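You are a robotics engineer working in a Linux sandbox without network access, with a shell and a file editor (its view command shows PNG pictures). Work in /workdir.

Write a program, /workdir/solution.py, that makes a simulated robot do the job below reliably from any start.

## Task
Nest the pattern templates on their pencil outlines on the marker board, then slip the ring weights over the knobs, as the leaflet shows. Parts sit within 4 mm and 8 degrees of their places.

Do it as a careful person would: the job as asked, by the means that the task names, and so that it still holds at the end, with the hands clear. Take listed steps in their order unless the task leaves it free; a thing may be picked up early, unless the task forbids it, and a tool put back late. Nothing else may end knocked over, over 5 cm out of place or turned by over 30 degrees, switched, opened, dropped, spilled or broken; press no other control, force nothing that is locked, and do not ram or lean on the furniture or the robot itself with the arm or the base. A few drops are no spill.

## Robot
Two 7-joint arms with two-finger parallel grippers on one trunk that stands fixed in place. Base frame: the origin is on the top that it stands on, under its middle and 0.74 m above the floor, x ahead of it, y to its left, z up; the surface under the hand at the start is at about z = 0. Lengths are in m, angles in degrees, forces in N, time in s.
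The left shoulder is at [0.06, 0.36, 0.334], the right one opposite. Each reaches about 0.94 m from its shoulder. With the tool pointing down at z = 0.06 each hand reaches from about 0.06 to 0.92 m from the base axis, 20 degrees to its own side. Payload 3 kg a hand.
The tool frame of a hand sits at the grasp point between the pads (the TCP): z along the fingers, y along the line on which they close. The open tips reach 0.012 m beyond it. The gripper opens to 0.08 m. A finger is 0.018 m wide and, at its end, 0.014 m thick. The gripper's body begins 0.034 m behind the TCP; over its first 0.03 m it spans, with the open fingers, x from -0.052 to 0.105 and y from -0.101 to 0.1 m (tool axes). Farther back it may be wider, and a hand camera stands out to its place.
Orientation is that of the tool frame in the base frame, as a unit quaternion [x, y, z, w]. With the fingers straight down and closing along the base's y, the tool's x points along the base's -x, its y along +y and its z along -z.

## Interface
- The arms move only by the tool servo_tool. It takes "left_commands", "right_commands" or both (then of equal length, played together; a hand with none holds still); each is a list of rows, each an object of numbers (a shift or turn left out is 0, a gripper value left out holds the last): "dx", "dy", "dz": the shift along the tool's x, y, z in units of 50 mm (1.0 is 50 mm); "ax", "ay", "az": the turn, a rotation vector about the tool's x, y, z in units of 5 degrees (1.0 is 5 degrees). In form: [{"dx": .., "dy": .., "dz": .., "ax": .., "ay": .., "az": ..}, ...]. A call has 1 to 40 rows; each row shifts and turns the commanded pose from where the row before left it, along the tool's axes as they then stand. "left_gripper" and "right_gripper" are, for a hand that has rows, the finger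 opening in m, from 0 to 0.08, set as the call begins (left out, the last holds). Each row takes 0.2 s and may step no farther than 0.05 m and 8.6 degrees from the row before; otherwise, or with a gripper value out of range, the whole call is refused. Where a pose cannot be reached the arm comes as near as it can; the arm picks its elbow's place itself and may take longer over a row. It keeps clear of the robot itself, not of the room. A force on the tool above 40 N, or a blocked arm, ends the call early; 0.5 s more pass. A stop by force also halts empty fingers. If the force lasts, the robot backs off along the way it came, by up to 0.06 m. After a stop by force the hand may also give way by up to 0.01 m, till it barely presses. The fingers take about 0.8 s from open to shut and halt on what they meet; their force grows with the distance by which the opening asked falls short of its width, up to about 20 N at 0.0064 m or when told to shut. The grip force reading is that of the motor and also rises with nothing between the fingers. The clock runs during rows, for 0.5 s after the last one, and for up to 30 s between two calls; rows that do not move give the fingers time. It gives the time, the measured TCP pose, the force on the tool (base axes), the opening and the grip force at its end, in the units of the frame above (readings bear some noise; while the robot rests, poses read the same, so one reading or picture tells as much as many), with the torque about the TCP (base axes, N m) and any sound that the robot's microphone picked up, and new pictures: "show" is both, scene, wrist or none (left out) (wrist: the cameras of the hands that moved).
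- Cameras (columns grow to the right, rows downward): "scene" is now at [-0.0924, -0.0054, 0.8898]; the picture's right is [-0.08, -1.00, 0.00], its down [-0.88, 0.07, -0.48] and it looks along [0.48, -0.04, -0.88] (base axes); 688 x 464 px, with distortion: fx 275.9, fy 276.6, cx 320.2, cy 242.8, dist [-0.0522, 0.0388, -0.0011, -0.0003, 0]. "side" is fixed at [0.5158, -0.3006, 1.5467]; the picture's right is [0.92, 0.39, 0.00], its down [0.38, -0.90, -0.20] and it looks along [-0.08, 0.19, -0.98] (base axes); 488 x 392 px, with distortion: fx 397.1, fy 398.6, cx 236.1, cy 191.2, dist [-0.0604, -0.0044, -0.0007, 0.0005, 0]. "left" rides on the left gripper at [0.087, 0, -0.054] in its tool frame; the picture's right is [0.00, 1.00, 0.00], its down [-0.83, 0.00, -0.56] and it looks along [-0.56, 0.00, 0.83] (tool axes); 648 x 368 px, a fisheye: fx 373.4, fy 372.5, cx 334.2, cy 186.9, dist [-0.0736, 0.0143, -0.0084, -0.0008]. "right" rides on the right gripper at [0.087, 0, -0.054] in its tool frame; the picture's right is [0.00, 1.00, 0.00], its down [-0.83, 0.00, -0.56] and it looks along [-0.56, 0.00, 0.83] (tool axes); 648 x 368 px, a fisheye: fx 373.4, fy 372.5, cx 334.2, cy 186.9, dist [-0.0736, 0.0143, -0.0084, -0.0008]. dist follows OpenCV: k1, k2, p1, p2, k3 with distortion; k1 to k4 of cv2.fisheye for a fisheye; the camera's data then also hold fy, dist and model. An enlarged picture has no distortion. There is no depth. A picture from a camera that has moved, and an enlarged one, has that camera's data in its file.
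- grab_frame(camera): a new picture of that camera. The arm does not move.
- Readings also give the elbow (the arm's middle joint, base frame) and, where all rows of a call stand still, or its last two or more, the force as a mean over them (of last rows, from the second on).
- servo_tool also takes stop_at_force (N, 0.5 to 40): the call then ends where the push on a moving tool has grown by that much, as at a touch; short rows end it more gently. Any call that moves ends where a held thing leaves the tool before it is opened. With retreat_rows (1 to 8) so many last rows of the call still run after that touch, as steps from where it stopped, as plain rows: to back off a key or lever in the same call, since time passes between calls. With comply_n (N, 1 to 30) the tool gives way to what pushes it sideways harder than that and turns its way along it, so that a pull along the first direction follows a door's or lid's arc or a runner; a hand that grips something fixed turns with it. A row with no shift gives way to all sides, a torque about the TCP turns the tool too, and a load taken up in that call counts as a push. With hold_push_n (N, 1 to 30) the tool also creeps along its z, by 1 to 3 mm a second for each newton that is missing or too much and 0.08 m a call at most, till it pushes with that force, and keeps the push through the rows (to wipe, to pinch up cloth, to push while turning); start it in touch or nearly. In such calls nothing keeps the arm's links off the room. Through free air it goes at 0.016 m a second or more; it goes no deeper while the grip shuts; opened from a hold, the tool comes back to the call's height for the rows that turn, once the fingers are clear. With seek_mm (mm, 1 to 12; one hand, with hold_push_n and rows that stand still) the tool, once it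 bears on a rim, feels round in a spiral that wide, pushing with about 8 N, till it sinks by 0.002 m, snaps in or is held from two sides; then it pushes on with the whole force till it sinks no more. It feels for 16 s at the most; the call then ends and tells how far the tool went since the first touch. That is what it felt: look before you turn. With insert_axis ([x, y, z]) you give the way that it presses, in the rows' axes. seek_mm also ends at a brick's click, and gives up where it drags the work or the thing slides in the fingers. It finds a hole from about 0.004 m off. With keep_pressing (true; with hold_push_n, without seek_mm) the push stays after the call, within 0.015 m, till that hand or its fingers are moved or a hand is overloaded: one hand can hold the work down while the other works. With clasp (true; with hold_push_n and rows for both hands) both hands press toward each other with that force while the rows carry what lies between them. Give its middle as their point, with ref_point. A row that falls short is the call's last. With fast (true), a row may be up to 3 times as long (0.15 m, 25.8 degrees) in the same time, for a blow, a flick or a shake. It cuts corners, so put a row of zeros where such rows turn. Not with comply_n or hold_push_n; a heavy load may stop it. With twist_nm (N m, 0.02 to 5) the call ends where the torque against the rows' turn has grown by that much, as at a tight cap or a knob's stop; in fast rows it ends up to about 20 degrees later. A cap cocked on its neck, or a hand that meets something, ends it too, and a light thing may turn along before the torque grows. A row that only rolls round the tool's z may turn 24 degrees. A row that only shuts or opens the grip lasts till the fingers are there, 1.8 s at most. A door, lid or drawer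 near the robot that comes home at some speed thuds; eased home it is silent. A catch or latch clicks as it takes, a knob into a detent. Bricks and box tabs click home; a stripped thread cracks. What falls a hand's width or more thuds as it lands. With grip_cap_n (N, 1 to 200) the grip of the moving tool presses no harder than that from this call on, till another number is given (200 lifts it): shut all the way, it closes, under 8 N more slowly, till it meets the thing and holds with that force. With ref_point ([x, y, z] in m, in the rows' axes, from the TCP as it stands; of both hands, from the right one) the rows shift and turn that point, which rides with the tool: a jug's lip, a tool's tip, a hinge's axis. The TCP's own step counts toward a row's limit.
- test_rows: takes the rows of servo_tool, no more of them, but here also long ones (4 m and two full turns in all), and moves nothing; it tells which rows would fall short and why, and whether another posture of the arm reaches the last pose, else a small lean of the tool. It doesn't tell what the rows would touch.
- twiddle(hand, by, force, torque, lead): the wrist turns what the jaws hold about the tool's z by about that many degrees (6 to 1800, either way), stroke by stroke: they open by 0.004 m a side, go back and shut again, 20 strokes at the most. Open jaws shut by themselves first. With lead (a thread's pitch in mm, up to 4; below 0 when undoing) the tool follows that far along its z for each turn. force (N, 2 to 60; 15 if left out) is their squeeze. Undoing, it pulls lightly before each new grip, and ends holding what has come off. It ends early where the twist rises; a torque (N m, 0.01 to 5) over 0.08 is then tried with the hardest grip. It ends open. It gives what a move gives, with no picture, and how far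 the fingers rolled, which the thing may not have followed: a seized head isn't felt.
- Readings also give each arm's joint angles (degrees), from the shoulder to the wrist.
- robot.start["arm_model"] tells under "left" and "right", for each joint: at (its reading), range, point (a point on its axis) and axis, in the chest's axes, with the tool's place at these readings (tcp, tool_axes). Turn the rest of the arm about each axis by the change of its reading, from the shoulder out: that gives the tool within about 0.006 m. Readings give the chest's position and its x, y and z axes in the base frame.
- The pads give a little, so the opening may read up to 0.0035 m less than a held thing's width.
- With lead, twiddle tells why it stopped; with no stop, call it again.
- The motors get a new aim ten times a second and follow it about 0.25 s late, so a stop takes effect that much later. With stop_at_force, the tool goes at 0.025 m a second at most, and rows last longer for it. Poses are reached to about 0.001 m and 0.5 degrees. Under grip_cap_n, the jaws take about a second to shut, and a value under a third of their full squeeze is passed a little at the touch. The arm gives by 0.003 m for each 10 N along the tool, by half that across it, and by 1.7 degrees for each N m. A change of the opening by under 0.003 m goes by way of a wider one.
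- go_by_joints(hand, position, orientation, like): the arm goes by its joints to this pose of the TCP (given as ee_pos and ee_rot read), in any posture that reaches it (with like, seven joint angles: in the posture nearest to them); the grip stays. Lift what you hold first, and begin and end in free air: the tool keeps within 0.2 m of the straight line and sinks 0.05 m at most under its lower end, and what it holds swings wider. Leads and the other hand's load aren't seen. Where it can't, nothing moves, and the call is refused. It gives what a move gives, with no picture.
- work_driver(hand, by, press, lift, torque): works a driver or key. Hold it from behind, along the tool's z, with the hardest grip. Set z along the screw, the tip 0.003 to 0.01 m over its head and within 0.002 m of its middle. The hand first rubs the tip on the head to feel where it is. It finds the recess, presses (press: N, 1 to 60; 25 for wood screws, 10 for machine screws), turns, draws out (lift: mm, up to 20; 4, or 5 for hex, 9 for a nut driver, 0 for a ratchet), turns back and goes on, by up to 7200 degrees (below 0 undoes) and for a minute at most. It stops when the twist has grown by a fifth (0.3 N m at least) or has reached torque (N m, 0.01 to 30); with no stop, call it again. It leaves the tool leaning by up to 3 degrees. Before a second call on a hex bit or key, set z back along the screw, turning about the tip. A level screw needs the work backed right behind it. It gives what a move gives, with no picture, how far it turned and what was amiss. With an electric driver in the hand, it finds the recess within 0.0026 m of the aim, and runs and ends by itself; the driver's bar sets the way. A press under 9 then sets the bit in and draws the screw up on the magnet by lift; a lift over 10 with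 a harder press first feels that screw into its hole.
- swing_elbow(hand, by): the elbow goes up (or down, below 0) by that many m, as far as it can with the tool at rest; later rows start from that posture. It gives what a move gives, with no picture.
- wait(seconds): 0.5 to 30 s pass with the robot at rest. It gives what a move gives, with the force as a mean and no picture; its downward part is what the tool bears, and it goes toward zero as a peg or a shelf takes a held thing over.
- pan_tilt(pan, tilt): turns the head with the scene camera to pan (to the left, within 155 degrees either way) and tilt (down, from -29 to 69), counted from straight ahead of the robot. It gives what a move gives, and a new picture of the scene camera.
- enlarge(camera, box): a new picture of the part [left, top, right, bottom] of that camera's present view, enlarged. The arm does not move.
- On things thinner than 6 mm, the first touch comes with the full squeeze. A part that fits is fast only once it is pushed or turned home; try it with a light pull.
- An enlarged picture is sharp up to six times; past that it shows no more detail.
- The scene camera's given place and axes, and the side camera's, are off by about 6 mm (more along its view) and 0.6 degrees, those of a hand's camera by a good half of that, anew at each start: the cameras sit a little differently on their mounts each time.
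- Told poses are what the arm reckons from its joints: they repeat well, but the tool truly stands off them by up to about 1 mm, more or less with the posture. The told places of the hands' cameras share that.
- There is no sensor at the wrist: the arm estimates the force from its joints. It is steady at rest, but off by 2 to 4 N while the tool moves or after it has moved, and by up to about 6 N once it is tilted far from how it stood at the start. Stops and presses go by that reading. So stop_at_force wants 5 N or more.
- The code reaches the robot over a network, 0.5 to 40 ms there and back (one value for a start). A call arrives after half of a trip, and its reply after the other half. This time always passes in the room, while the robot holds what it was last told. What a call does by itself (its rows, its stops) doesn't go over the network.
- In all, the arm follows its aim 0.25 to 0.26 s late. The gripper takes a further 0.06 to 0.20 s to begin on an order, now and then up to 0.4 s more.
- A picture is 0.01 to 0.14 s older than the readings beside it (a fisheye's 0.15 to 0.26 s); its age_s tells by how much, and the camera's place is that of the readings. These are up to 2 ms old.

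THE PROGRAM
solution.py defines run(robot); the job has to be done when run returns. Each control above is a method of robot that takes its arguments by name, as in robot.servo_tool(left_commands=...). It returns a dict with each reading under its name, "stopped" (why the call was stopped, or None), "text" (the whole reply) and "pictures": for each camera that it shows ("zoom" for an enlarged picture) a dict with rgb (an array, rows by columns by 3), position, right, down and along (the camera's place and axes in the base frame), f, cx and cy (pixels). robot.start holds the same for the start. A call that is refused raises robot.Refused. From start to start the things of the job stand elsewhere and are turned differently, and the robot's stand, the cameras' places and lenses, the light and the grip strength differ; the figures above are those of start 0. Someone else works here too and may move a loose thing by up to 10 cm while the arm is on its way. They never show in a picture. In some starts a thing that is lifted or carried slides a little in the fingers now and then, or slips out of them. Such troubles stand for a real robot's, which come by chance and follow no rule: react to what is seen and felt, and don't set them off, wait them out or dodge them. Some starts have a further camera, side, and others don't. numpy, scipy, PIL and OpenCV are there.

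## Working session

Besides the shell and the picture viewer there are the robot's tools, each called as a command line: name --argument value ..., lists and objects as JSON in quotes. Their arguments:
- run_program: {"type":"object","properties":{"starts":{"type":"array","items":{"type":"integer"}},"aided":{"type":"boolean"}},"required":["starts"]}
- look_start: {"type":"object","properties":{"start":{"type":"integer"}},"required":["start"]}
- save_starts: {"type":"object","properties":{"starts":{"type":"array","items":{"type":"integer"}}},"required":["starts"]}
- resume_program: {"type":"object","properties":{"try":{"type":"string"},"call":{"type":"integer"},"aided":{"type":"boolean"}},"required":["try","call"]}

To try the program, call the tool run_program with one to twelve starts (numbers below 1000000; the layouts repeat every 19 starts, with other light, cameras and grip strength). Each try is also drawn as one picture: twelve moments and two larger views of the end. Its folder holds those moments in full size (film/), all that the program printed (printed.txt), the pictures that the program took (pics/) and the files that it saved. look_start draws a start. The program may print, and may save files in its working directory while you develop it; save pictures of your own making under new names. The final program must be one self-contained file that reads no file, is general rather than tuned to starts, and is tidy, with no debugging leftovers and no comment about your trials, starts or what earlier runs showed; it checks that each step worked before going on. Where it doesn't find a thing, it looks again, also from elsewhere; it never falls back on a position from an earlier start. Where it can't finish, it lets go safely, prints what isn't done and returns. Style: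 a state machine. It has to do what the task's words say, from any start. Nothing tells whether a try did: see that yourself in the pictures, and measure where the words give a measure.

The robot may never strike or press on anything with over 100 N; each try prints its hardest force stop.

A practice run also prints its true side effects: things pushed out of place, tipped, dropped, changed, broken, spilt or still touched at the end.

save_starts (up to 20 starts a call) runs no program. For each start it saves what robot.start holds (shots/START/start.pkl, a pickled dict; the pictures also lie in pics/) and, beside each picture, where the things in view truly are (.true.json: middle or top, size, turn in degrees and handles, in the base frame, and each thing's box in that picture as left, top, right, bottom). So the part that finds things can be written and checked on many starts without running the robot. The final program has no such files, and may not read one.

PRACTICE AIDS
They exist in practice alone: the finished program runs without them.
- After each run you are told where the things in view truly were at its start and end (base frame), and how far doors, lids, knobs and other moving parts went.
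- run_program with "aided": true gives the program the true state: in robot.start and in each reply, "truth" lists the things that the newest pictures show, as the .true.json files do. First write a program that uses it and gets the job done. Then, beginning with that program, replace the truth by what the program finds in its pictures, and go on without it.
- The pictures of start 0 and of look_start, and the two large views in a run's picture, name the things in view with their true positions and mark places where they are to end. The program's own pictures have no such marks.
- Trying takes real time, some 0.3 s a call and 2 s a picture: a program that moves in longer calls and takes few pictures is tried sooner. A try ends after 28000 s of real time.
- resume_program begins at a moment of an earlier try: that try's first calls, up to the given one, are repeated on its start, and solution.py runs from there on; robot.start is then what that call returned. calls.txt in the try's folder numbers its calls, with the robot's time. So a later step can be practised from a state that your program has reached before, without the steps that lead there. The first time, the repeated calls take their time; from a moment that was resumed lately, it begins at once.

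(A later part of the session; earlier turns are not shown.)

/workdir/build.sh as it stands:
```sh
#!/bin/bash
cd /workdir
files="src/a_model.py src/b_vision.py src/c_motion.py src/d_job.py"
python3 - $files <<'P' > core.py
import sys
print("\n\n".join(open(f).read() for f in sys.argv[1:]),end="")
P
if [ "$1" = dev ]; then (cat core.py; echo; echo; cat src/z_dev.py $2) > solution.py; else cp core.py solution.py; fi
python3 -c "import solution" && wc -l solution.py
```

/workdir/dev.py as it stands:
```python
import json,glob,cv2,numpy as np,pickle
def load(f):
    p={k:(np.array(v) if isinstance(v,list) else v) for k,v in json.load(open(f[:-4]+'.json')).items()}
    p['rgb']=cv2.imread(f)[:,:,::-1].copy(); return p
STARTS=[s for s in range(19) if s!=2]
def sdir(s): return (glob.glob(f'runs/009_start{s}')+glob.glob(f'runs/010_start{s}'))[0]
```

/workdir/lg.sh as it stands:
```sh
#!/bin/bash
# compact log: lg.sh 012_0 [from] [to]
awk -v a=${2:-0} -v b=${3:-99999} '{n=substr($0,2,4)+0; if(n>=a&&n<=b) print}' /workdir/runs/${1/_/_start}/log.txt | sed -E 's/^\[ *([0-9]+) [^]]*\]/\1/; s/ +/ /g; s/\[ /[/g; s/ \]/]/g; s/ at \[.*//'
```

run_program --starts '[30024,30025,30026,30027,30028,30029,30030,30031,30032,30033,30034,30035]'

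```text
start 30024: the program ran to its end; ended at 643 s after 428 calls; force stops 0; side effects: none; picture: runs/032_start30024/film.png
truly, at the start (base frame, m): marker board middle [0.331, -0.077, 0.007], turned 3.0 degrees; pocket flap template middle [0.593, 0.251, 0.015], turned -95.0 degrees; pocket flap template middle [0.275, 0.168, 0.021], turned 90.0 degrees; diamond gusset template middle [0.266, -0.554, 0.021], turned -12.0 degrees; vent gusset template middle [0.1, -0.47, 0.015], turned 30.0 degrees; vent gusset template middle [0.568, -0.438, 0.015], turned 88.0 degrees; pocket flap template middle [0.164, 0.227, 0.015], turned -97.0 degrees; pocket flap template middle [0.362, 0.168, 0.021], turned -90.0 degrees; cuff template middle [0.368, -0.372, 0.021], turned -90.0 degrees; zip guard template middle [0.368, -0.533, 0.021], turned -90.0 degrees; placket template middle [0.457, -0.368, 0.021], turned -90.0 degrees; sleeve tab template middle [0.457, -0.522, 0.021], turned -90.0 degrees; ring weight middle [0.453, 0.114, 0.013], turned -33.0 degrees; ring weight middle [0.585, 0.433, 0.007], turned 171.0 degrees; ring weight middle [0.298, 0.281, 0.013], turned 75.0 degrees; ring weight middle [0.445, 0.276, 0.013], turned 27.0 degrees
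truly, at the end (base frame, m): marker board middle [0.331, -0.077, 0.007], turned 3.0 degrees; pocket flap template middle [0.266, -0.162, 0.024], turned -177.0 degrees; pocket flap template middle [0.264, -0.101, 0.024], turned 3.0 degrees; diamond gusset template middle [0.333, -0.129, 0.024], turned 93.0 degrees; vent gusset template middle [0.455, -0.123, 0.024], turned 3.0 degrees; vent gusset template middle [0.211, -0.134, 0.024], turned -177.0 degrees; pocket flap template middle [0.4, -0.095, 0.024], turned 3.0 degrees; pocket flap template middle [0.403, -0.156, 0.024], turned -178.0 degrees; cuff template middle [0.283, -0.039, 0.024], turned 3.0 degrees; zip guard template middle [0.419, -0.033, 0.024], turned 3.0 degrees; placket template middle [0.275, 0.014, 0.024], turned 2.0 degrees; sleeve tab template middle [0.403, 0.019, 0.024], turned 2.0 degrees; ring weight middle [0.283, -0.04, 0.02], turned -91.0 degrees; ring weight middle [0.263, -0.1, 0.02], turned 124.0 degrees; ring weight middle [0.4, -0.096, 0.02], turned -82.0 degrees; ring weight middle [0.266, -0.162, 0.02], turned 0.0 degrees
All parts are in place.

start 30025: the program ran to its end; ended at 830 s after 523 calls; force stops 0; side effects: none; picture: runs/032_start30025/film.png
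truly, at the start (base frame, m): marker board middle [0.331, 0.159, 0.007], turned -92.0 degrees; pocket flap template middle [0.225, 0.572, 0.021], turned -90.0 degrees; pocket flap template middle [0.225, 0.418, 0.021], turned 90.0 degrees; diamond gusset template middle [0.108, -0.099, 0.015], turned 7.0 degrees; vent gusset template middle [0.572, -0.203, 0.015], turned -163.0 degrees; vent gusset template middle [0.221, -0.301, 0.021], turned -127.0 degrees; pocket flap template middle [0.312, 0.572, 0.021], turned 90.0 degrees; pocket flap template middle [0.349, 0.412, 0.021], turned -92.0 degrees; cuff template middle [0.318, -0.122, 0.021], turned -90.0 degrees; zip guard template middle [0.106, -0.229, 0.015], turned 95.0 degrees; placket template middle [0.407, -0.118, 0.021], turned -90.0 degrees; sleeve tab template middle [0.407, -0.272, 0.021], turned -90.0 degrees; ring weight middle [0.396, 0.719, 0.007], turned 160.0 degrees; ring weight middle [0.119, 0.585, 0.007], turned -13.0 degrees; ring weight middle [0.564, 0.602, 0.007], turned -167.0 degrees; ring weight middle [0.415, 0.399, 0.013], turned 89.0 degrees
truly, at the end (base frame, m): marker board middle [0.331, 0.159, 0.007], turned -92.0 degrees; pocket flap template middle [0.246, 0.095, 0.024], turned 88.0 degrees; pocket flap template middle [0.307, 0.091, 0.024], turned -93.0 degrees; diamond gusset template middle [0.279, 0.161, 0.024], turned -3.0 degrees; vent gusset template middle [0.285, 0.283, 0.024], turned 88.0 degrees; vent gusset template middle [0.274, 0.038, 0.024], turned -93.0 degrees; pocket flap template middle [0.251, 0.231, 0.024], turned 87.0 degrees; pocket flap template middle [0.312, 0.228, 0.024], turned -93.0 degrees; cuff template middle [0.373, 0.203, 0.024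], turned -93.0 degrees; zip guard template middle [0.367, 0.067, 0.024], turned -93.0 degrees; placket template middle [0.425, 0.206, 0.024], turned -93.0 degrees; sleeve tab template middle [0.419, 0.078, 0.024], turned -93.0 degrees; ring weight middle [0.306, 0.091, 0.02], turned -142.0 degrees; ring weight middle [0.313, 0.228, 0.02], turned -44.0 degrees; ring weight middle [0.246, 0.094, 0.02], turned 90.0 degrees; ring weight middle [0.251, 0.232, 0.02], turned 37.0 degrees
GRASP: the ring weight is not in the fingers
All parts are in place.

start 30026: the program ran to its end; ended at 734 s after 502 calls; force stops 0; side effects: none; picture: runs/032_start30026/film.png
truly, at the start (base frame, m): marker board middle [0.345, 0.106, 0.007], turned -93.0 degrees; pocket flap template middle [0.275, 0.522, 0.021], turned -90.0 degrees; pocket flap template middle [0.275, 0.368, 0.021], turned 90.0 degrees; diamond gusset template middle [0.333, -0.101, 0.021], turned 8.0 degrees; vent gusset template middle [0.34, -0.312, 0.021], turned 44.0 degrees; vent gusset template middle [0.119, -0.115, 0.015], turned -75.0 degrees; pocket flap template middle [0.362, 0.522, 0.021], turned 90.0 degrees; pocket flap template middle [0.362, 0.368, 0.021], turned -90.0 degrees; cuff template middle [0.638, -0.231, 0.015], turned -102.0 degrees; zip guard template middle [0.075, -0.234, 0.015], turned 34.0 degrees; placket template middle [0.258, -0.165, 0.021], turned 91.0 degrees; sleeve tab template middle [0.457, -0.322, 0.021], turned -90.0 degrees; ring weight middle [0.428, 0.652, 0.007], turned -123.0 degrees; ring weight middle [0.447, 0.442, 0.013], turned 156.0 degrees; ring weight middle [0.549, 0.543, 0.007], turned 145.0 degrees; ring weight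 middle [0.59, 0.443, 0.007], turned -89.0 degrees
truly, at the end (base frame, m): marker board middle [0.345, 0.106, 0.007], turned -93.0 degrees; pocket flap template middle [0.327, 0.176, 0.024], turned -92.0 degrees; pocket flap template middle [0.321, 0.038, 0.024], turned -92.0 degrees; diamond gusset template middle [0.293, 0.108, 0.024], turned -3.0 degrees; vent gusset template middle [0.298, 0.231, 0.024], turned 87.0 degrees; vent gusset template middle [0.287, -0.013, 0.024], turned -93.0 degrees; pocket flap template middle [0.266, 0.178, 0.024], turned 88.0 degrees; pocket flap template middle [0.26, 0.042, 0.024], turned 88.0 degrees; cuff template middle [0.387, 0.15, 0.024], turned -92.0 degrees; zip guard template middle [0.381, 0.014, 0.024], turned -93.0 degrees; placket template middle [0.439, 0.153, 0.024], turned -92.0 degrees; sleeve tab template middle [0.433, 0.025, 0.024], turned -92.0 degrees; ring weight middle [0.387, 0.15, 0.02], turned -105.0 degrees; ring weight middle [0.259, 0.042, 0.02], turned 93.0 degrees; ring weight middle [0.326, 0.175, 0.02], turned 93.0 degrees; ring weight middle [0.321, 0.038, 0.02], turned -151.0 degrees
APPROACH: the placket is not where it was
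All parts are in place.

start 30027: the program ran to its end; ended at 662 s after 425 calls; force stops 0; side effects: none; picture: runs/032_start30027/film.png
truly, at the start (base frame, m): marker board middle [0.337, 0.166, 0.007], turned -92.0 degrees; pocket flap template middle [0.225, 0.572, 0.021], turned -90.0 degrees; pocket flap template middle [0.087, 0.54, 0.015], turned -87.0 degrees; diamond gusset template middle [0.11, -0.066, 0.015], turned 143.0 degrees; vent gusset template middle [0.198, -0.181, 0.021], turned -50.0 degrees; vent gusset template middle [0.525, -0.376, 0.015], turned 111.0 degrees; pocket flap template middle [0.312, 0.572, 0.021], turned 90.0 degrees; pocket flap template middle [0.388, 0.449, 0.021], turned 89.0 degrees; cuff template middle [0.318, -0.122, 0.021], turned -90.0 degrees; zip guard template middle [0.314, -0.297, 0.021], turned 176.0 degrees; placket template middle [0.407, -0.118, 0.021], turned -90.0 degrees; sleeve tab template middle [0.407, -0.272, 0.021], turned -90.0 degrees; ring weight middle [0.574, 0.575, 0.007], turned -25.0 degrees; ring weight middle [0.361, 0.721, 0.007], turned -140.0 degrees; ring weight middle [0.232, 0.4, 0.013], turned 130.0 degrees; ring weight middle [0.508, 0.464, 0.007], turned 169.0 degrees
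truly, at the end (base frame, m): marker board middle [0.337, 0.166, 0.007], turned -92.0 degrees; pocket flap template middle [0.318, 0.235, 0.024], turned -92.0 degrees; pocket flap template middle [0.314, 0.098, 0.024], turned -92.0 degrees; diamond gusset template middle [0.285, 0.167, 0.024], turned 88.0 degrees; vent gusset template middle [0.281, 0.045, 0.024], turned -92.0 degrees; vent gusset template middle [0.289, 0.29, 0.024], turned 89.0 degrees; pocket flap template middle [0.253, 0.1, 0.024], turned 88.0 degrees; pocket flap template middle [0.257, 0.236, 0.024], turned 88.0 degrees; cuff template middle [0.379, 0.21, 0.024], turned -92.0 degrees; zip guard template middle [0.374, 0.073, 0.024], turned -92.0 degrees; placket template middle [0.431, 0.214, 0.024], turned -92.0 degrees; sleeve tab template middle [0.426, 0.086, 0.024], turned -92.0 degrees; ring weight middle [0.252, 0.1, 0.02], turned 172.0 degrees; ring weight middle [0.314, 0.097, 0.02], turned -82.0 degrees; ring weight middle [0.319, 0.234, 0.02], turned 118.0 degrees; ring weight middle [0.256, 0.236, 0.02], turned 76.0 degrees
All parts are in place.

start 30028: the program ran to its end; ended at 672 s after 441 calls; force stops 0; side effects: none; picture: runs/032_start30028/film.png
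truly, at the start (base frame, m): marker board middle [0.361, -0.087, 0.007], turned -89.0 degrees; pocket flap template middle [0.275, 0.322, 0.021], turned -90.0 degrees; pocket flap template middle [0.336, 0.146, 0.021], turned 34.0 degrees; diamond gusset template middle [0.175, -0.197, 0.015], turned 177.0 degrees; vent gusset template middle [0.372, -0.651, 0.015], turned -11.0 degrees; vent gusset template middle [0.211, -0.591, 0.015], turned -134.0 degrees; pocket flap template middle [0.362, 0.322, 0.021], turned 90.0 degrees; pocket flap template middle [0.179, 0.002, 0.015], turned 89.0 degrees; cuff template middle [0.368, -0.372, 0.021], turned -90.0 degrees; zip guard template middle [0.558, -0.413, 0.015], turned 85.0 degrees; placket template middle [0.457, -0.368, 0.021], turned -90.0 degrees; sleeve tab template middle [0.571, -0.559, 0.015], turned 79.0 degrees; ring weight middle [0.165, 0.219, 0.007], turned -35.0 degrees; ring weight middle [0.605, 0.413, 0.007], turned -13.0 degrees; ring weight middle [0.513, 0.442, 0.007], turned 92.0 degrees; ring weight middle [0.462, 0.182, 0.013], turned 60.0 degrees
truly, at the end (base frame, m): marker board middle [0.361, -0.087, 0.007], turned -89.0 degrees; pocket flap template middle [0.342, -0.156, 0.024], turned -88.0 degrees; pocket flap template middle [0.276, -0.02, 0.024], turned 92.0 degrees; diamond gusset template middle [0.309, -0.088, 0.024], turned 92.0 degrees; vent gusset template middle [0.306, 0.034, 0.024], turned 92.0 degrees; vent gusset template middle [0.313, -0.21, 0.024], turned -88.0 degrees; pocket flap template middle [0.338, -0.019, 0.024], turned -88.0 degrees; pocket flap template middle [0.28, -0.158, 0.024], turned 92.0 degrees; cuff template middle [0.4, -0.04, 0.024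], turned -88.0 degrees; zip guard template middle [0.403, -0.176, 0.024], turned -89.0 degrees; placket template middle [0.453, -0.033, 0.024], turned -89.0 degrees; sleeve tab template middle [0.455, -0.161, 0.024], turned -88.0 degrees; ring weight middle [0.401, -0.039, 0.02], turned 27.0 degrees; ring weight middle [0.28, -0.157, 0.02], turned -92.0 degrees; ring weight middle [0.341, -0.156, 0.02], turned 13.0 degrees; ring weight middle [0.276, -0.02, 0.02], turned 11.0 degrees
All parts are in place.

start 30029: the program ran to its end; ended at 675 s after 445 calls; force stops 0; side effects: none; picture: runs/032_start30029/film.png
truly, at the start (base frame, m): marker board middle [0.296, 0.154, 0.007], turned -90.0 degrees; pocket flap template middle [0.043, 0.52, 0.015], turned 56.0 degrees; pocket flap template middle [0.225, 0.418, 0.021], turned 90.0 degrees; diamond gusset template middle [0.271, -0.294, 0.021], turned 173.0 degrees; vent gusset template middle [0.245, -0.06, 0.021], turned -119.0 degrees; vent gusset template middle [0.391, -0.246, 0.021], turned -74.0 degrees; pocket flap template middle [0.574, 0.555, 0.015], turned -48.0 degrees; pocket flap template middle [0.312, 0.418, 0.021], turned -90.0 degrees; cuff template middle [0.318, -0.122, 0.021], turned -90.0 degrees; zip guard template middle [0.548, -0.205, 0.015], turned 92.0 degrees; placket template middle [0.407, -0.118, 0.021], turned -90.0 degrees; sleeve tab template middle [0.407, -0.365, 0.015], turned 179.0 degrees; ring weight middle [0.423, 0.467, 0.013], turned -157.0 degrees; ring weight middle [0.254, 0.533, 0.013], turned 52.0 degrees; ring weight middle [0.35, 0.706, 0.007], turned -102.0 degrees; ring weight middle [0.403, 0.381, 0.013], turned -90.0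 degrees
truly, at the end (base frame, m): marker board middle [0.296, 0.154, 0.007], turned -90.0 degrees; pocket flap template middle [0.276, 0.084, 0.024], turned -90.0 degrees; pocket flap template middle [0.213, 0.221, 0.024], turned 91.0 degrees; diamond gusset template middle [0.244, 0.153, 0.024], turned -179.0 degrees; vent gusset template middle [0.243, 0.276, 0.024], turned 92.0 degrees; vent gusset template middle [0.245, 0.031, 0.024], turned -89.0 degrees; pocket flap template middle [0.214, 0.084, 0.024], turned 91.0 degrees; pocket flap template middle [0.275, 0.222, 0.024], turned -90.0 degrees; cuff template middle [0.337, 0.2, 0.024], turned -90.0 degrees; zip guard template middle [0.337, 0.062, 0.024], turned -91.0 degrees; placket template middle [0.388, 0.205, 0.024], turned -90.0 degrees; sleeve tab template middle [0.388, 0.076, 0.024], turned -90.0 degrees; ring weight middle [0.214, 0.084, 0.02], turned 164.0 degrees; ring weight middle [0.213, 0.221, 0.02], turned -17.0 degrees; ring weight middle [0.276, 0.084, 0.02], turned -32.0 degrees; ring weight middle [0.275, 0.222, 0.02], turned 52.0 degrees
All parts are in place.

start 30030: the program ran to its end; ended at 1672 s after 1025 calls; force stops 0; side effects: none; picture: runs/032_start30030/film.png
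truly, at the start (base frame, m): marker board middle [0.342, -0.09, 0.007], turned -90.0 degrees; pocket flap template middle [0.266, 0.319, 0.021], turned -89.0 degrees; pocket flap template middle [0.268, 0.165, 0.021], turned 91.0 degrees; diamond gusset template middle [0.387, -0.352, 0.021], turned 78.0 degrees; vent gusset template middle [0.283, -0.287, 0.021], turned -60.0 degrees; vent gusset template middle [0.208, -0.637, 0.015], turned 121.0 degrees; pocket flap template middle [0.352, 0.321, 0.021], turned 91.0 degrees; pocket flap template middle [0.355, 0.167, 0.021], turned -89.0 degrees; cuff template middle [0.174, -0.47, 0.015], turned 109.0 degrees; zip guard template middle [0.316, -0.512, 0.021], turned -142.0 degrees; placket template middle [0.457, -0.368, 0.021], turned -90.0 degrees; sleeve tab template middle [0.457, -0.522, 0.021], turned -90.0 degrees; ring weight middle [0.568, 0.237, 0.007], turned -76.0 degrees; ring weight middle [0.541, 0.374, 0.007], turned -57.0 degrees; ring weight middle [0.456, 0.151, 0.013], turned -145.0 degrees; ring weight middle [0.601, 0.14, 0.007], turned -19.0 degrees
truly, at the end (base frame, m): marker board middle [0.342, -0.09, 0.007], turned -90.0 degrees; pocket flap template middle [0.32, -0.158, 0.024], turned -90.0 degrees; pocket flap template middle [0.259, -0.022, 0.024], turned 90.0 degrees; diamond gusset template middle [0.29, -0.089, 0.024], turned 90.0 degrees; vent gusset template middle [0.29, 0.032, 0.024], turned 90.0 degrees; vent gusset template middle [0.289, -0.212, 0.024], turned -90.0 degrees; pocket flap template middle [0.259, -0.158, 0.024], turned 90.0 degrees; pocket flap template middle [0.321, -0.021, 0.024], turned -90.0 degrees; cuff template middle [0.384, -0.043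, 0.024], turned -91.0 degrees; zip guard template middle [0.381, -0.181, 0.024], turned -90.0 degrees; placket template middle [0.435, -0.039, 0.024], turned -90.0 degrees; sleeve tab template middle [0.434, -0.168, 0.024], turned -90.0 degrees; ring weight middle [0.259, -0.021, 0.02], turned -116.0 degrees; ring weight middle [0.321, -0.021, 0.02], turned -77.0 degrees; ring weight middle [0.258, -0.158, 0.02], turned 175.0 degrees; ring weight middle [0.383, -0.043, 0.02], turned -108.0 degrees
SET_DOWN: the board is not where it was
SET_DOWN: the board is not where it was
SET_DOWN: the board is not where it was
SET_DOWN: the board is not where it was
SET_DOWN: the board is not where it was
SET_DOWN: the board is not where it was
SET_DOWN: the board is not where it was
SET_DOWN: the board is not where it was
SET_DOWN: the board is not where it was
SET_DOWN: the board is not where it was
SET_DOWN: the board is not where it was
INSPECT: the board is not where it was
INSPECT: the board is not where it was
INSPECT: the pocket flap is out of its place
CARRY: the pocket flap is not in the fingers
INSPECT: the board is not where it was
RELEASE: the sleeve tab does not sit in its place
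GRASP: the sleeve tab is not in the fingers
RELEASE: the placket does not sit in its place
All parts are in place.

start 30031: the program ran to its end; ended at 832 s after 544 calls; force stops 0; side effects: none; picture: runs/032_start30031/film.png
truly, at the start (base frame, m): marker board middle [0.25, 0.155, 0.007], turned -7.0 degrees; pocket flap template middle [0.225, 0.572, 0.021], turned -90.0 degrees; pocket flap template middle [0.276, 0.406, 0.021], turned -3.0 degrees; diamond gusset template middle [0.23, -0.07, 0.021], turned -70.0 degrees; vent gusset template middle [0.497, -0.092, 0.015], turned 51.0 degrees; vent gusset template middle [0.428, -0.391, 0.015], turned -103.0 degrees; pocket flap template middle [0.327, 0.709, 0.015], turned 176.0 degrees; pocket flap template middle [0.095, 0.528, 0.015], turned 66.0 degrees; cuff template middle [0.318, -0.122, 0.021], turned -90.0 degrees; zip guard template middle [0.05, -0.115, 0.015], turned -83.0 degrees; placket template middle [0.407, -0.118, 0.021], turned -90.0 degrees; sleeve tab template middle [0.493, -0.207, 0.015], turned 110.0 degrees; ring weight middle [0.573, 0.487, 0.007], turned -167.0 degrees; ring weight middle [0.495, 0.447, 0.007], turned 100.0 degrees; ring weight middle [0.389, 0.578, 0.013], turned 180.0 degrees; ring weight middle [0.297, 0.508, 0.013], turned 94.0 degrees
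truly, at the end (base frame, m): marker board middle [0.25, 0.155, 0.007], turned -7.0 degrees; pocket flap template middle [0.173, 0.08, 0.024], turned 173.0 degrees; pocket flap template middle [0.18, 0.141, 0.024], turned -7.0 degrees; diamond gusset template middle [0.244, 0.103, 0.024], turned -97.0 degrees; vent gusset template middle [0.365, 0.089, 0.024], turned -6.0 degrees; vent gusset template middle [0.123, 0.117, 0.024], turned 174.0 degrees; pocket flap template middle [0.308, 0.065, 0.024], turned 173.0 degrees; pocket flap template middle [0.316, 0.126, 0.024], turned -7.0 degrees; cuff template middle [0.209, 0.199, 0.024], turned -7.0 degrees; zip guard template middle [0.344, 0.184, 0.024], turned -7.0 degrees; placket template middle [0.21, 0.251, 0.024], turned -7.0 degrees; sleeve tab template middle [0.337, 0.237, 0.024], turned -7.0 degrees; ring weight middle [0.209, 0.2, 0.02], turned 27.0 degrees; ring weight middle [0.308, 0.065, 0.02], turned 38.0 degrees; ring weight middle [0.172, 0.08, 0.02], turned 113.0 degrees; ring weight middle [0.18, 0.142, 0.02], turned 7.0 degrees
GRASP: the right arm did not finish its move (stopped in row 7 (right hand): the held thing left the tool; the commanded pose is now the measured one)
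GRASP: the left arm did not finish its move (stopped in row 8 (left hand): the held thing left the tool; the commanded pose is now the measured one)
CARRY: the left arm did not finish its move (stopped (left hand): the held thing left the tool; the commanded pose is now the measured one)
All parts are in place.

start 30032: the program ran to its end; ended at 707 s after 470 calls; force stops 0; side effects: none; picture: runs/032_start30032/film.png
truly, at the start (base frame, m): marker board middle [0.382, -0.096, 0.007], turned -90.0 degrees; pocket flap template middle [0.275, 0.322, 0.021], turned -90.0 degrees; pocket flap template middle [0.275, 0.168, 0.021], turned 90.0 degrees; diamond gusset template middle [0.28, -0.32, 0.021], turned -70.0 degrees; vent gusset template middle [0.144, -0.218, 0.015], turned 128.0 degrees; vent gusset template middle [0.466, -0.542, 0.021], turned -101.0 degrees; pocket flap template middle [0.405, 0.323, 0.021], turned 174.0 degrees; pocket flap template middle [0.351, 0.161, 0.021], turned 89.0 degrees; cuff template middle [0.368, -0.372, 0.021], turned -90.0 degrees; zip guard template middle [0.179, -0.561, 0.015], turned 125.0 degrees; placket template middle [0.457, -0.368, 0.021], turned -90.0 degrees; sleeve tab template middle [0.171, -0.418, 0.015], turned -84.0 degrees; ring weight middle [0.624, 0.205, 0.007], turned 165.0 degrees; ring weight middle [0.281, 0.465, 0.007], turned 97.0 degrees; ring weight middle [0.551, 0.208, 0.007], turned -89.0 degrees; ring weight middle [0.582, 0.274, 0.007], turned -26.0 degrees
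truly, at the end (base frame, m): marker board middle [0.382, -0.096, 0.007], turned -90.0 degrees; pocket flap template middle [0.361, -0.164, 0.024], turned -90.0 degrees; pocket flap template middle [0.359, -0.028, 0.024], turned -89.0 degrees; diamond gusset template middle [0.329, -0.097, 0.024], turned 1.0 degrees; vent gusset template middle [0.331, -0.219, 0.024], turned -89.0 degrees; vent gusset template middle [0.329, 0.025, 0.024], turned 91.0 degrees; pocket flap template middle [0.3, -0.165, 0.024], turned 91.0 degrees; pocket flap template middle [0.298, -0.029, 0.024], turned 91.0 degrees; cuff template middle [0.421, -0.05, 0.024], turned -89.0 degrees; zip guard template middle [0.422, -0.187, 0.024], turned -90.0 degrees; placket template middle [0.474, -0.044, 0.024], turned -89.0 degrees; sleeve tab template middle [0.474, -0.173, 0.024], turned -89.0 degrees; ring weight middle [0.36, -0.164, 0.02], turned 66.0 degrees; ring weight middle [0.421, -0.05, 0.02], turned 128.0 degrees; ring weight middle [0.299, -0.165, 0.02], turned -108.0 degrees; ring weight middle [0.299, -0.028, 0.02], turned -76.0 degrees
All parts are in place.

start 30033: the program ran to its end; ended at 844 s after 560 calls; force stops 0; side effects: none; picture: runs/032_start30033/film.png
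truly, at the start (base frame, m): marker board middle [0.353, -0.095, 0.007], turned -87.0 degrees; pocket flap template middle [0.262, 0.33, 0.021], turned -91.0 degrees; pocket flap template middle [0.259, 0.176, 0.021], turned 89.0 degrees; diamond gusset template middle [0.284, -0.497, 0.021], turned 170.0 degrees; vent gusset template middle [0.123, -0.466, 0.015], turned -155.0 degrees; vent gusset template middle [0.341, -0.662, 0.015], turned 96.0 degrees; pocket flap template middle [0.349, 0.328, 0.021], turned 89.0 degrees; pocket flap template middle [0.346, 0.174, 0.021], turned -91.0 degrees; cuff template middle [0.368, -0.372, 0.021], turned -90.0 degrees; zip guard template middle [0.368, -0.533, 0.021], turned -90.0 degrees; placket template middle [0.457, -0.368, 0.021], turned -90.0 degrees; sleeve tab template middle [0.573, -0.566, 0.015], turned -52.0 degrees; ring weight middle [0.596, 0.426, 0.007], turned -6.0 degrees; ring weight middle [0.654, 0.217, 0.007], turned 171.0 degrees; ring weight middle [0.317, 0.478, 0.007], turned 16.0 degrees; ring weight middle [0.428, 0.308, 0.013], turned -89.0 degrees
truly, at the end (base frame, m): marker board middle [0.353, -0.095, 0.007], turned -87.0 degrees; pocket flap template middle [0.335, -0.165, 0.024], turned -87.0 degrees; pocket flap template middle [0.267, -0.031, 0.024], turned 94.0 degrees; diamond gusset template middle [0.302, -0.097, 0.024], turned -87.0 degrees; vent gusset template middle [0.307, -0.22, 0.024], turned -87.0 degrees; vent gusset template middle [0.296, 0.025, 0.024], turned 92.0 degrees; pocket flap template middle [0.328, -0.027, 0.024], turned -87.0 degrees; pocket flap template middle [0.275, -0.168, 0.024], turned 92.0 degrees; cuff template middle [0.392, -0.047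, 0.024], turned -87.0 degrees; zip guard template middle [0.398, -0.184, 0.024], turned -87.0 degrees; placket template middle [0.443, -0.039, 0.024], turned -87.0 degrees; sleeve tab template middle [0.449, -0.167, 0.024], turned -86.0 degrees; ring weight middle [0.274, -0.167, 0.02], turned -92.0 degrees; ring weight middle [0.328, -0.027, 0.02], turned 14.0 degrees; ring weight middle [0.335, -0.165, 0.02], turned 98.0 degrees; ring weight middle [0.268, -0.031, 0.02], turned -122.0 degrees
APPROACH: the pocket flap is not where it was
SET_DOWN: the right arm did not finish its move (stopped in row 12 (right hand): the force on the tool changed by as much as was asked; the commanded pose now lies on the row's line, as far along as the tool got)
GRASP: the left arm did not finish its move (stopped in row 7 (left hand): the held thing left the tool; the commanded pose is now the measured one)
All parts are in place.

start 30034: the program ran to its end; ended at 729 s after 471 calls; force stops 0; side effects: none; picture: runs/032_start30034/film.png
truly, at the start (base frame, m): marker board middle [0.365, -0.093, 0.007], turned -89.0 degrees; pocket flap template middle [0.275, 0.322, 0.021], turned -90.0 degrees; pocket flap template middle [0.275, 0.168, 0.021], turned 90.0 degrees; diamond gusset template middle [0.408, -0.542, 0.021], turned -175.0 degrees; vent gusset template middle [0.139, -0.453, 0.015], turned 91.0 degrees; vent gusset template middle [0.166, -0.3, 0.015], turned 23.0 degrees; pocket flap template middle [0.362, 0.322, 0.021], turned 90.0 degrees; pocket flap template middle [0.156, 0.221, 0.015], turned 88.0 degrees; cuff template middle [0.368, -0.372, 0.021], turned -90.0 degrees; zip guard template middle [0.613, -0.404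, 0.015], turned 30.0 degrees; placket template middle [0.457, -0.368, 0.021], turned -90.0 degrees; sleeve tab template middle [0.315, -0.642, 0.015], turned 171.0 degrees; ring weight middle [0.597, 0.205, 0.007], turned 127.0 degrees; ring weight middle [0.441, 0.189, 0.013], turned -1.0 degrees; ring weight middle [0.371, 0.472, 0.007], turned 81.0 degrees; ring weight middle [0.149, 0.055, 0.007], turned 157.0 degrees
truly, at the end (base frame, m): marker board middle [0.365, -0.093, 0.007], turned -89.0 degrees; pocket flap template middle [0.343, -0.025, 0.024], turned -89.0 degrees; pocket flap template middle [0.281, -0.026, 0.024], turned 90.0 degrees; diamond gusset template middle [0.313, -0.094, 0.024], turned -89.0 degrees; vent gusset template middle [0.311, 0.029, 0.024], turned 92.0 degrees; vent gusset template middle [0.315, -0.216, 0.024], turned -88.0 degrees; pocket flap template middle [0.284, -0.163, 0.024], turned 91.0 degrees; pocket flap template middle [0.347, -0.161, 0.024], turned -89.0 degrees; cuff template middle [0.405, -0.046, 0.024], turned -89.0 degrees; zip guard template middle [0.408, -0.183, 0.024], turned -88.0 degrees; placket template middle [0.457, -0.04, 0.024], turned -89.0 degrees; sleeve tab template middle [0.459, -0.168, 0.024], turned -89.0 degrees; ring weight middle [0.284, -0.164, 0.02], turned 58.0 degrees; ring weight middle [0.281, -0.025, 0.02], turned -30.0 degrees; ring weight middle [0.406, -0.046, 0.02], turned 112.0 degrees; ring weight middle [0.343, -0.025, 0.02], turned 114.0 degrees
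APPROACH: the cuff is not where it was
All parts are in place.

start 30035: the program ran to its end; ended at 704 s after 451 calls; force stops 0; side effects: none; picture: runs/032_start30035/film.png
truly, at the start (base frame, m): marker board middle [0.37, -0.087, 0.007], turned -89.0 degrees; pocket flap template middle [0.274, 0.352, 0.021], turned -98.0 degrees; pocket flap template middle [0.254, 0.199, 0.021], turned 82.0 degrees; diamond gusset template middle [0.203, -0.569, 0.015], turned -123.0 degrees; vent gusset template middle [0.269, -0.372, 0.021], turned -123.0 degrees; vent gusset template middle [0.174, -0.452, 0.015], turned -140.0 degrees; pocket flap template middle [0.36, 0.34, 0.021], turned 82.0 degrees; pocket flap template middle [0.34, 0.188, 0.021], turned -98.0 degrees; cuff template middle [0.146, -0.161, 0.015], turned 90.0 degrees; zip guard template middle [0.389, -0.53, 0.021], turned 96.0 degrees; placket template middle [0.403, -0.323, 0.021], turned 8.0 degrees; sleeve tab template middle [0.5, -0.645, 0.015], turned -16.0 degrees; ring weight middle [0.439, 0.322, 0.013], turned 93.0 degrees; ring weight middle [0.653, 0.266, 0.007], turned 92.0 degrees; ring weight middle [0.444, 0.154, 0.013], turned 49.0 degrees; ring weight middle [0.552, 0.18, 0.007], turned -92.0 degrees
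truly, at the end (base frame, m): marker board middle [0.37, -0.087, 0.007], turned -89.0 degrees; pocket flap template middle [0.35, -0.156, 0.024], turned -89.0 degrees; pocket flap template middle [0.348, -0.019, 0.024], turned -89.0 degrees; diamond gusset template middle [0.318, -0.088, 0.024], turned -89.0 degrees; vent gusset template middle [0.316, 0.035, 0.024], turned 91.0 degrees; vent gusset template middle [0.32, -0.21, 0.024], turned -89.0 degrees; pocket flap template middle [0.288, -0.156, 0.024], turned 91.0 degrees; pocket flap template middle [0.286, -0.019, 0.024], turned 91.0 degrees; cuff template middle [0.409, -0.042, 0.024], turned -89.0 degrees; zip guard template middle [0.41, -0.177, 0.024], turned -89.0 degrees; placket template middle [0.461, -0.036, 0.024], turned -89.0 degrees; sleeve tab template middle [0.463, -0.163, 0.024], turned -89.0 degrees; ring weight middle [0.286, -0.019, 0.02], turned 53.0 degrees; ring weight middle [0.288, -0.157, 0.02], turned 33.0 degrees; ring weight middle [0.408, -0.042, 0.02], turned 39.0 degrees; ring weight middle [0.347, -0.019, 0.02], turned 168.0 degrees
All parts are in place.
```

```bash
cd /workdir && ./build.sh dev && sed -n '/    def seek(self, view/,/^def find_table/p' src/b_vision.py | head -60; ls runs/032_start30030/pics | head -30 | tr '\n' ' '
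```

```text
2141 solution.py
    def seek(self, view, guesses):
        """The board's pose and its support, tracked from rough guesses and, if need be, from round about them."""
        best = (None, -1.0)
        for shift, guess in product([(0, 0), *circle(0.01, 6)], guesses):
            best = best_of([best, self.track(view, flat_pose(*shift) @ guess, NEARLY_LEVEL, ROUGH)])
            if best[1] > 0.7:
                break
        return best

    def calibrate(self, views, poses):
        """Fit a camera's mount so that all its views show one level board; gives its pose and the error."""
        camera = views[0].camera
        sightings = [self.pencil.sight(view, pose, 1.2 * MM, (), ()) for view, pose in zip(views, poses)]
        board, mount, stretch = flat_pose(*poses[0][:2, 3], 0, yaw_of(poses[0])), camera.mount, camera.stretch

        def errors(change):
            camera.mount, camera.stretch = mount @ nudge(change), stretch * (1 + change[12:])
            return np.concatenate([s.errors(v, board @ nudge(change[6:12])) for v, s in zip(views, sightings)])

        for scale in millimetres(50, 1, 0.4):
            change = solve(errors, np.r_[[0.01] * 3, [DEG] * 3, LEVEL, 0.003, 0.003], scale)
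            error = np.median(np.abs(errors(change)))
            board, mount, stretch = board @ nudge(change[6:12]), camera.mount, camera.stretch
        return board, error


def find_table(top):
000_left.json 000_left.png 000_right.json 000_right.png 000_scene.json 000_scene.png 000_side.json 000_side.png 007_zoom.json 007_zoom.png 009_zoom.json 009_zoom.png 011_zoom.json 011_zoom.png 015_zoom.json 015_zoom.png 018_zoom.json 018_zoom.png 022_zoom.json 022_zoom.png 026_zoom.json 026_zoom.png 032_zoom.json 032_zoom.png 036_zoom.json 036_zoom.png 040_zoom.json 040_zoom.png 043_zoom.json 043_zoom.png 
```

run_program --starts '[30030]'

```text
start 30030: the program ran to its end; ended at 1127 s after 697 calls; force stops 0; side effects: none; picture: runs/033_start30030/film.png
truly, at the start (base frame, m): marker board middle [0.342, -0.09, 0.007], turned -90.0 degrees; pocket flap template middle [0.266, 0.319, 0.021], turned -89.0 degrees; pocket flap template middle [0.268, 0.165, 0.021], turned 91.0 degrees; diamond gusset template middle [0.387, -0.352, 0.021], turned 78.0 degrees; vent gusset template middle [0.283, -0.287, 0.021], turned -60.0 degrees; vent gusset template middle [0.208, -0.637, 0.015], turned 121.0 degrees; pocket flap template middle [0.352, 0.321, 0.021], turned 91.0 degrees; pocket flap template middle [0.355, 0.167, 0.021], turned -89.0 degrees; cuff template middle [0.174, -0.47, 0.015], turned 109.0 degrees; zip guard template middle [0.316, -0.512, 0.021], turned -142.0 degrees; placket template middle [0.457, -0.368, 0.021], turned -90.0 degrees; sleeve tab template middle [0.457, -0.522, 0.021], turned -90.0 degrees; ring weight middle [0.568, 0.237, 0.007], turned -76.0 degrees; ring weight middle [0.541, 0.374, 0.007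], turned -57.0 degrees; ring weight middle [0.456, 0.151, 0.013], turned -145.0 degrees; ring weight middle [0.601, 0.14, 0.007], turned -19.0 degrees
truly, at the end (base frame, m): marker board middle [0.342, -0.09, 0.007], turned -90.0 degrees; pocket flap template middle [0.32, -0.158, 0.024], turned -90.0 degrees; pocket flap template middle [0.321, -0.021, 0.024], turned -90.0 degrees; diamond gusset template middle [0.289, -0.09, 0.024], turned 90.0 degrees; vent gusset template middle [0.291, 0.032, 0.024], turned 90.0 degrees; vent gusset template middle [0.289, -0.213, 0.024], turned -91.0 degrees; pocket flap template middle [0.26, -0.021, 0.024], turned 90.0 degrees; pocket flap template middle [0.26, -0.159, 0.024], turned 90.0 degrees; cuff template middle [0.382, -0.045, 0.024], turned -90.0 degrees; zip guard template middle [0.382, -0.181, 0.024], turned -90.0 degrees; placket template middle [0.434, -0.039, 0.024], turned -91.0 degrees; sleeve tab template middle [0.433, -0.167, 0.024], turned -90.0 degrees; ring weight middle [0.261, -0.02, 0.02], turned -117.0 degrees; ring weight middle [0.321, -0.021, 0.02], turned -67.0 degrees; ring weight middle [0.259, -0.159, 0.02], turned 175.0 degrees; ring weight middle [0.381, -0.045, 0.02], turned -99.0 degrees
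CARRY: the pocket flap is not in the fingers
SET_DOWN: the board is not where it was
SET_DOWN: the board is not where it was
SET_DOWN: the board is not where it was
CARRY: the right arm did not finish its move (stopped (right hand): the held thing left the tool; the commanded pose is now the measured one)
SET_DOWN: the board is not where it was
SET_DOWN: the board is not where it was
SET_DOWN: the board is not where it was
SET_DOWN: the board is not where it was
SET_DOWN: the board is not where it was
INSPECT: the board is not where it was
INSPECT: the pocket flap is out of its place
All parts are in place.
```

```bash
cd /workdir && cp keep/solution_final.py solution.py; ./lg.sh 033_30030 | grep "CAL " | cut -c1-160; ./lg.sh 033_30030 | grep -B2 "board is not" | grep -v "^--\|PRINT" | cut -c1-100 | head -12; n=$(./lg.sh 033_30030 | grep "board is not" | awk '{print $1}' | sed -n '1p;4p;7p;9p' | tr '\n' ' '); python3 vc.py 033_30030 $n | cut -c1-60
```

```text
22 CAL [342.04 -89.65 -0.] [-0. -0. -90.37] err 0.07 mount [2.9 2.49 6.43] [0.47 -0.17 0.33] [-0.07 -0.23]
36 CAL [341.97 -90.56 0.] [-0. -0. -91.81] err 0.09 mount [2.13 -0.33 -7.53] [-0.2 -0.36 1.47] [0.14 0.04]
127 board v127 sup 0.28 d [3.26 0.5 -0.14] [0.06 -0.07 -0.21]
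127 board v127 sup 0.28 d [0.04 -0. -0.05] [0.02 -0.03 -0.02]
146 board v146 sup 0.06 d [0.81 -0.88 0.05] [-0.02 -0.01 -0.15]
146 board v146 sup 0.12 d [0.1 -2.25 0.01] [0. 0. 3.75]
165 board v165 sup 0.27 d [3.41 -0.98 -0.2] [-0.09 -0.12 -0.26]
165 board v165 sup 0.27 d [-0.01 0.01 -0.03] [-0.05 -0.02 0.02]
200 board v200 sup 0.24 d [4.12 -0.86 -0.19] [-0.01 -0.12 -0.22]
200 board v200 sup 0.24 d [-0.01 -0.03 -0.04] [0. -0.03 0.02]
219 board v219 sup 0.05 d [1.1 -1.03 0.07] [-0.03 -0.01 -0.18]
219 board v219 sup 0.74 d [3.31 -10.87 0.04] [-0. -0.12 0.13]
238 board v238 sup 0.31 d [3.66 2.31 -0.12] [0.08 -0.06 -0.22]
238 board v238 sup 0.31 d [0.08 0.03 -0.04] [0.05 -0.01 -0.02]
127 part 0.93 65 68 [271.82 -18.19  73.09  -0.06   0.13  88.
127 board 0.28 53 188 [352.26 -92.68  -0.14   0.06  -0.07 -9
200 part 0.98 58 58 [271.6  -18.51  72.47  -0.04  -0.24  88.
200 board 0.24 41 173 [351.23 -93.15  -0.19  -0.01  -0.12 -9
257 seek 0.87 67 74 [272.09 -17.47  72.     0.42  -0.18  88.
257 board 0.24 49 207 [355.45 -92.94  -0.15   0.05  -0.06 -9
309 board 0.33 240 653 [353.63 -89.67  -0.57  -0.09   0.04 -
```

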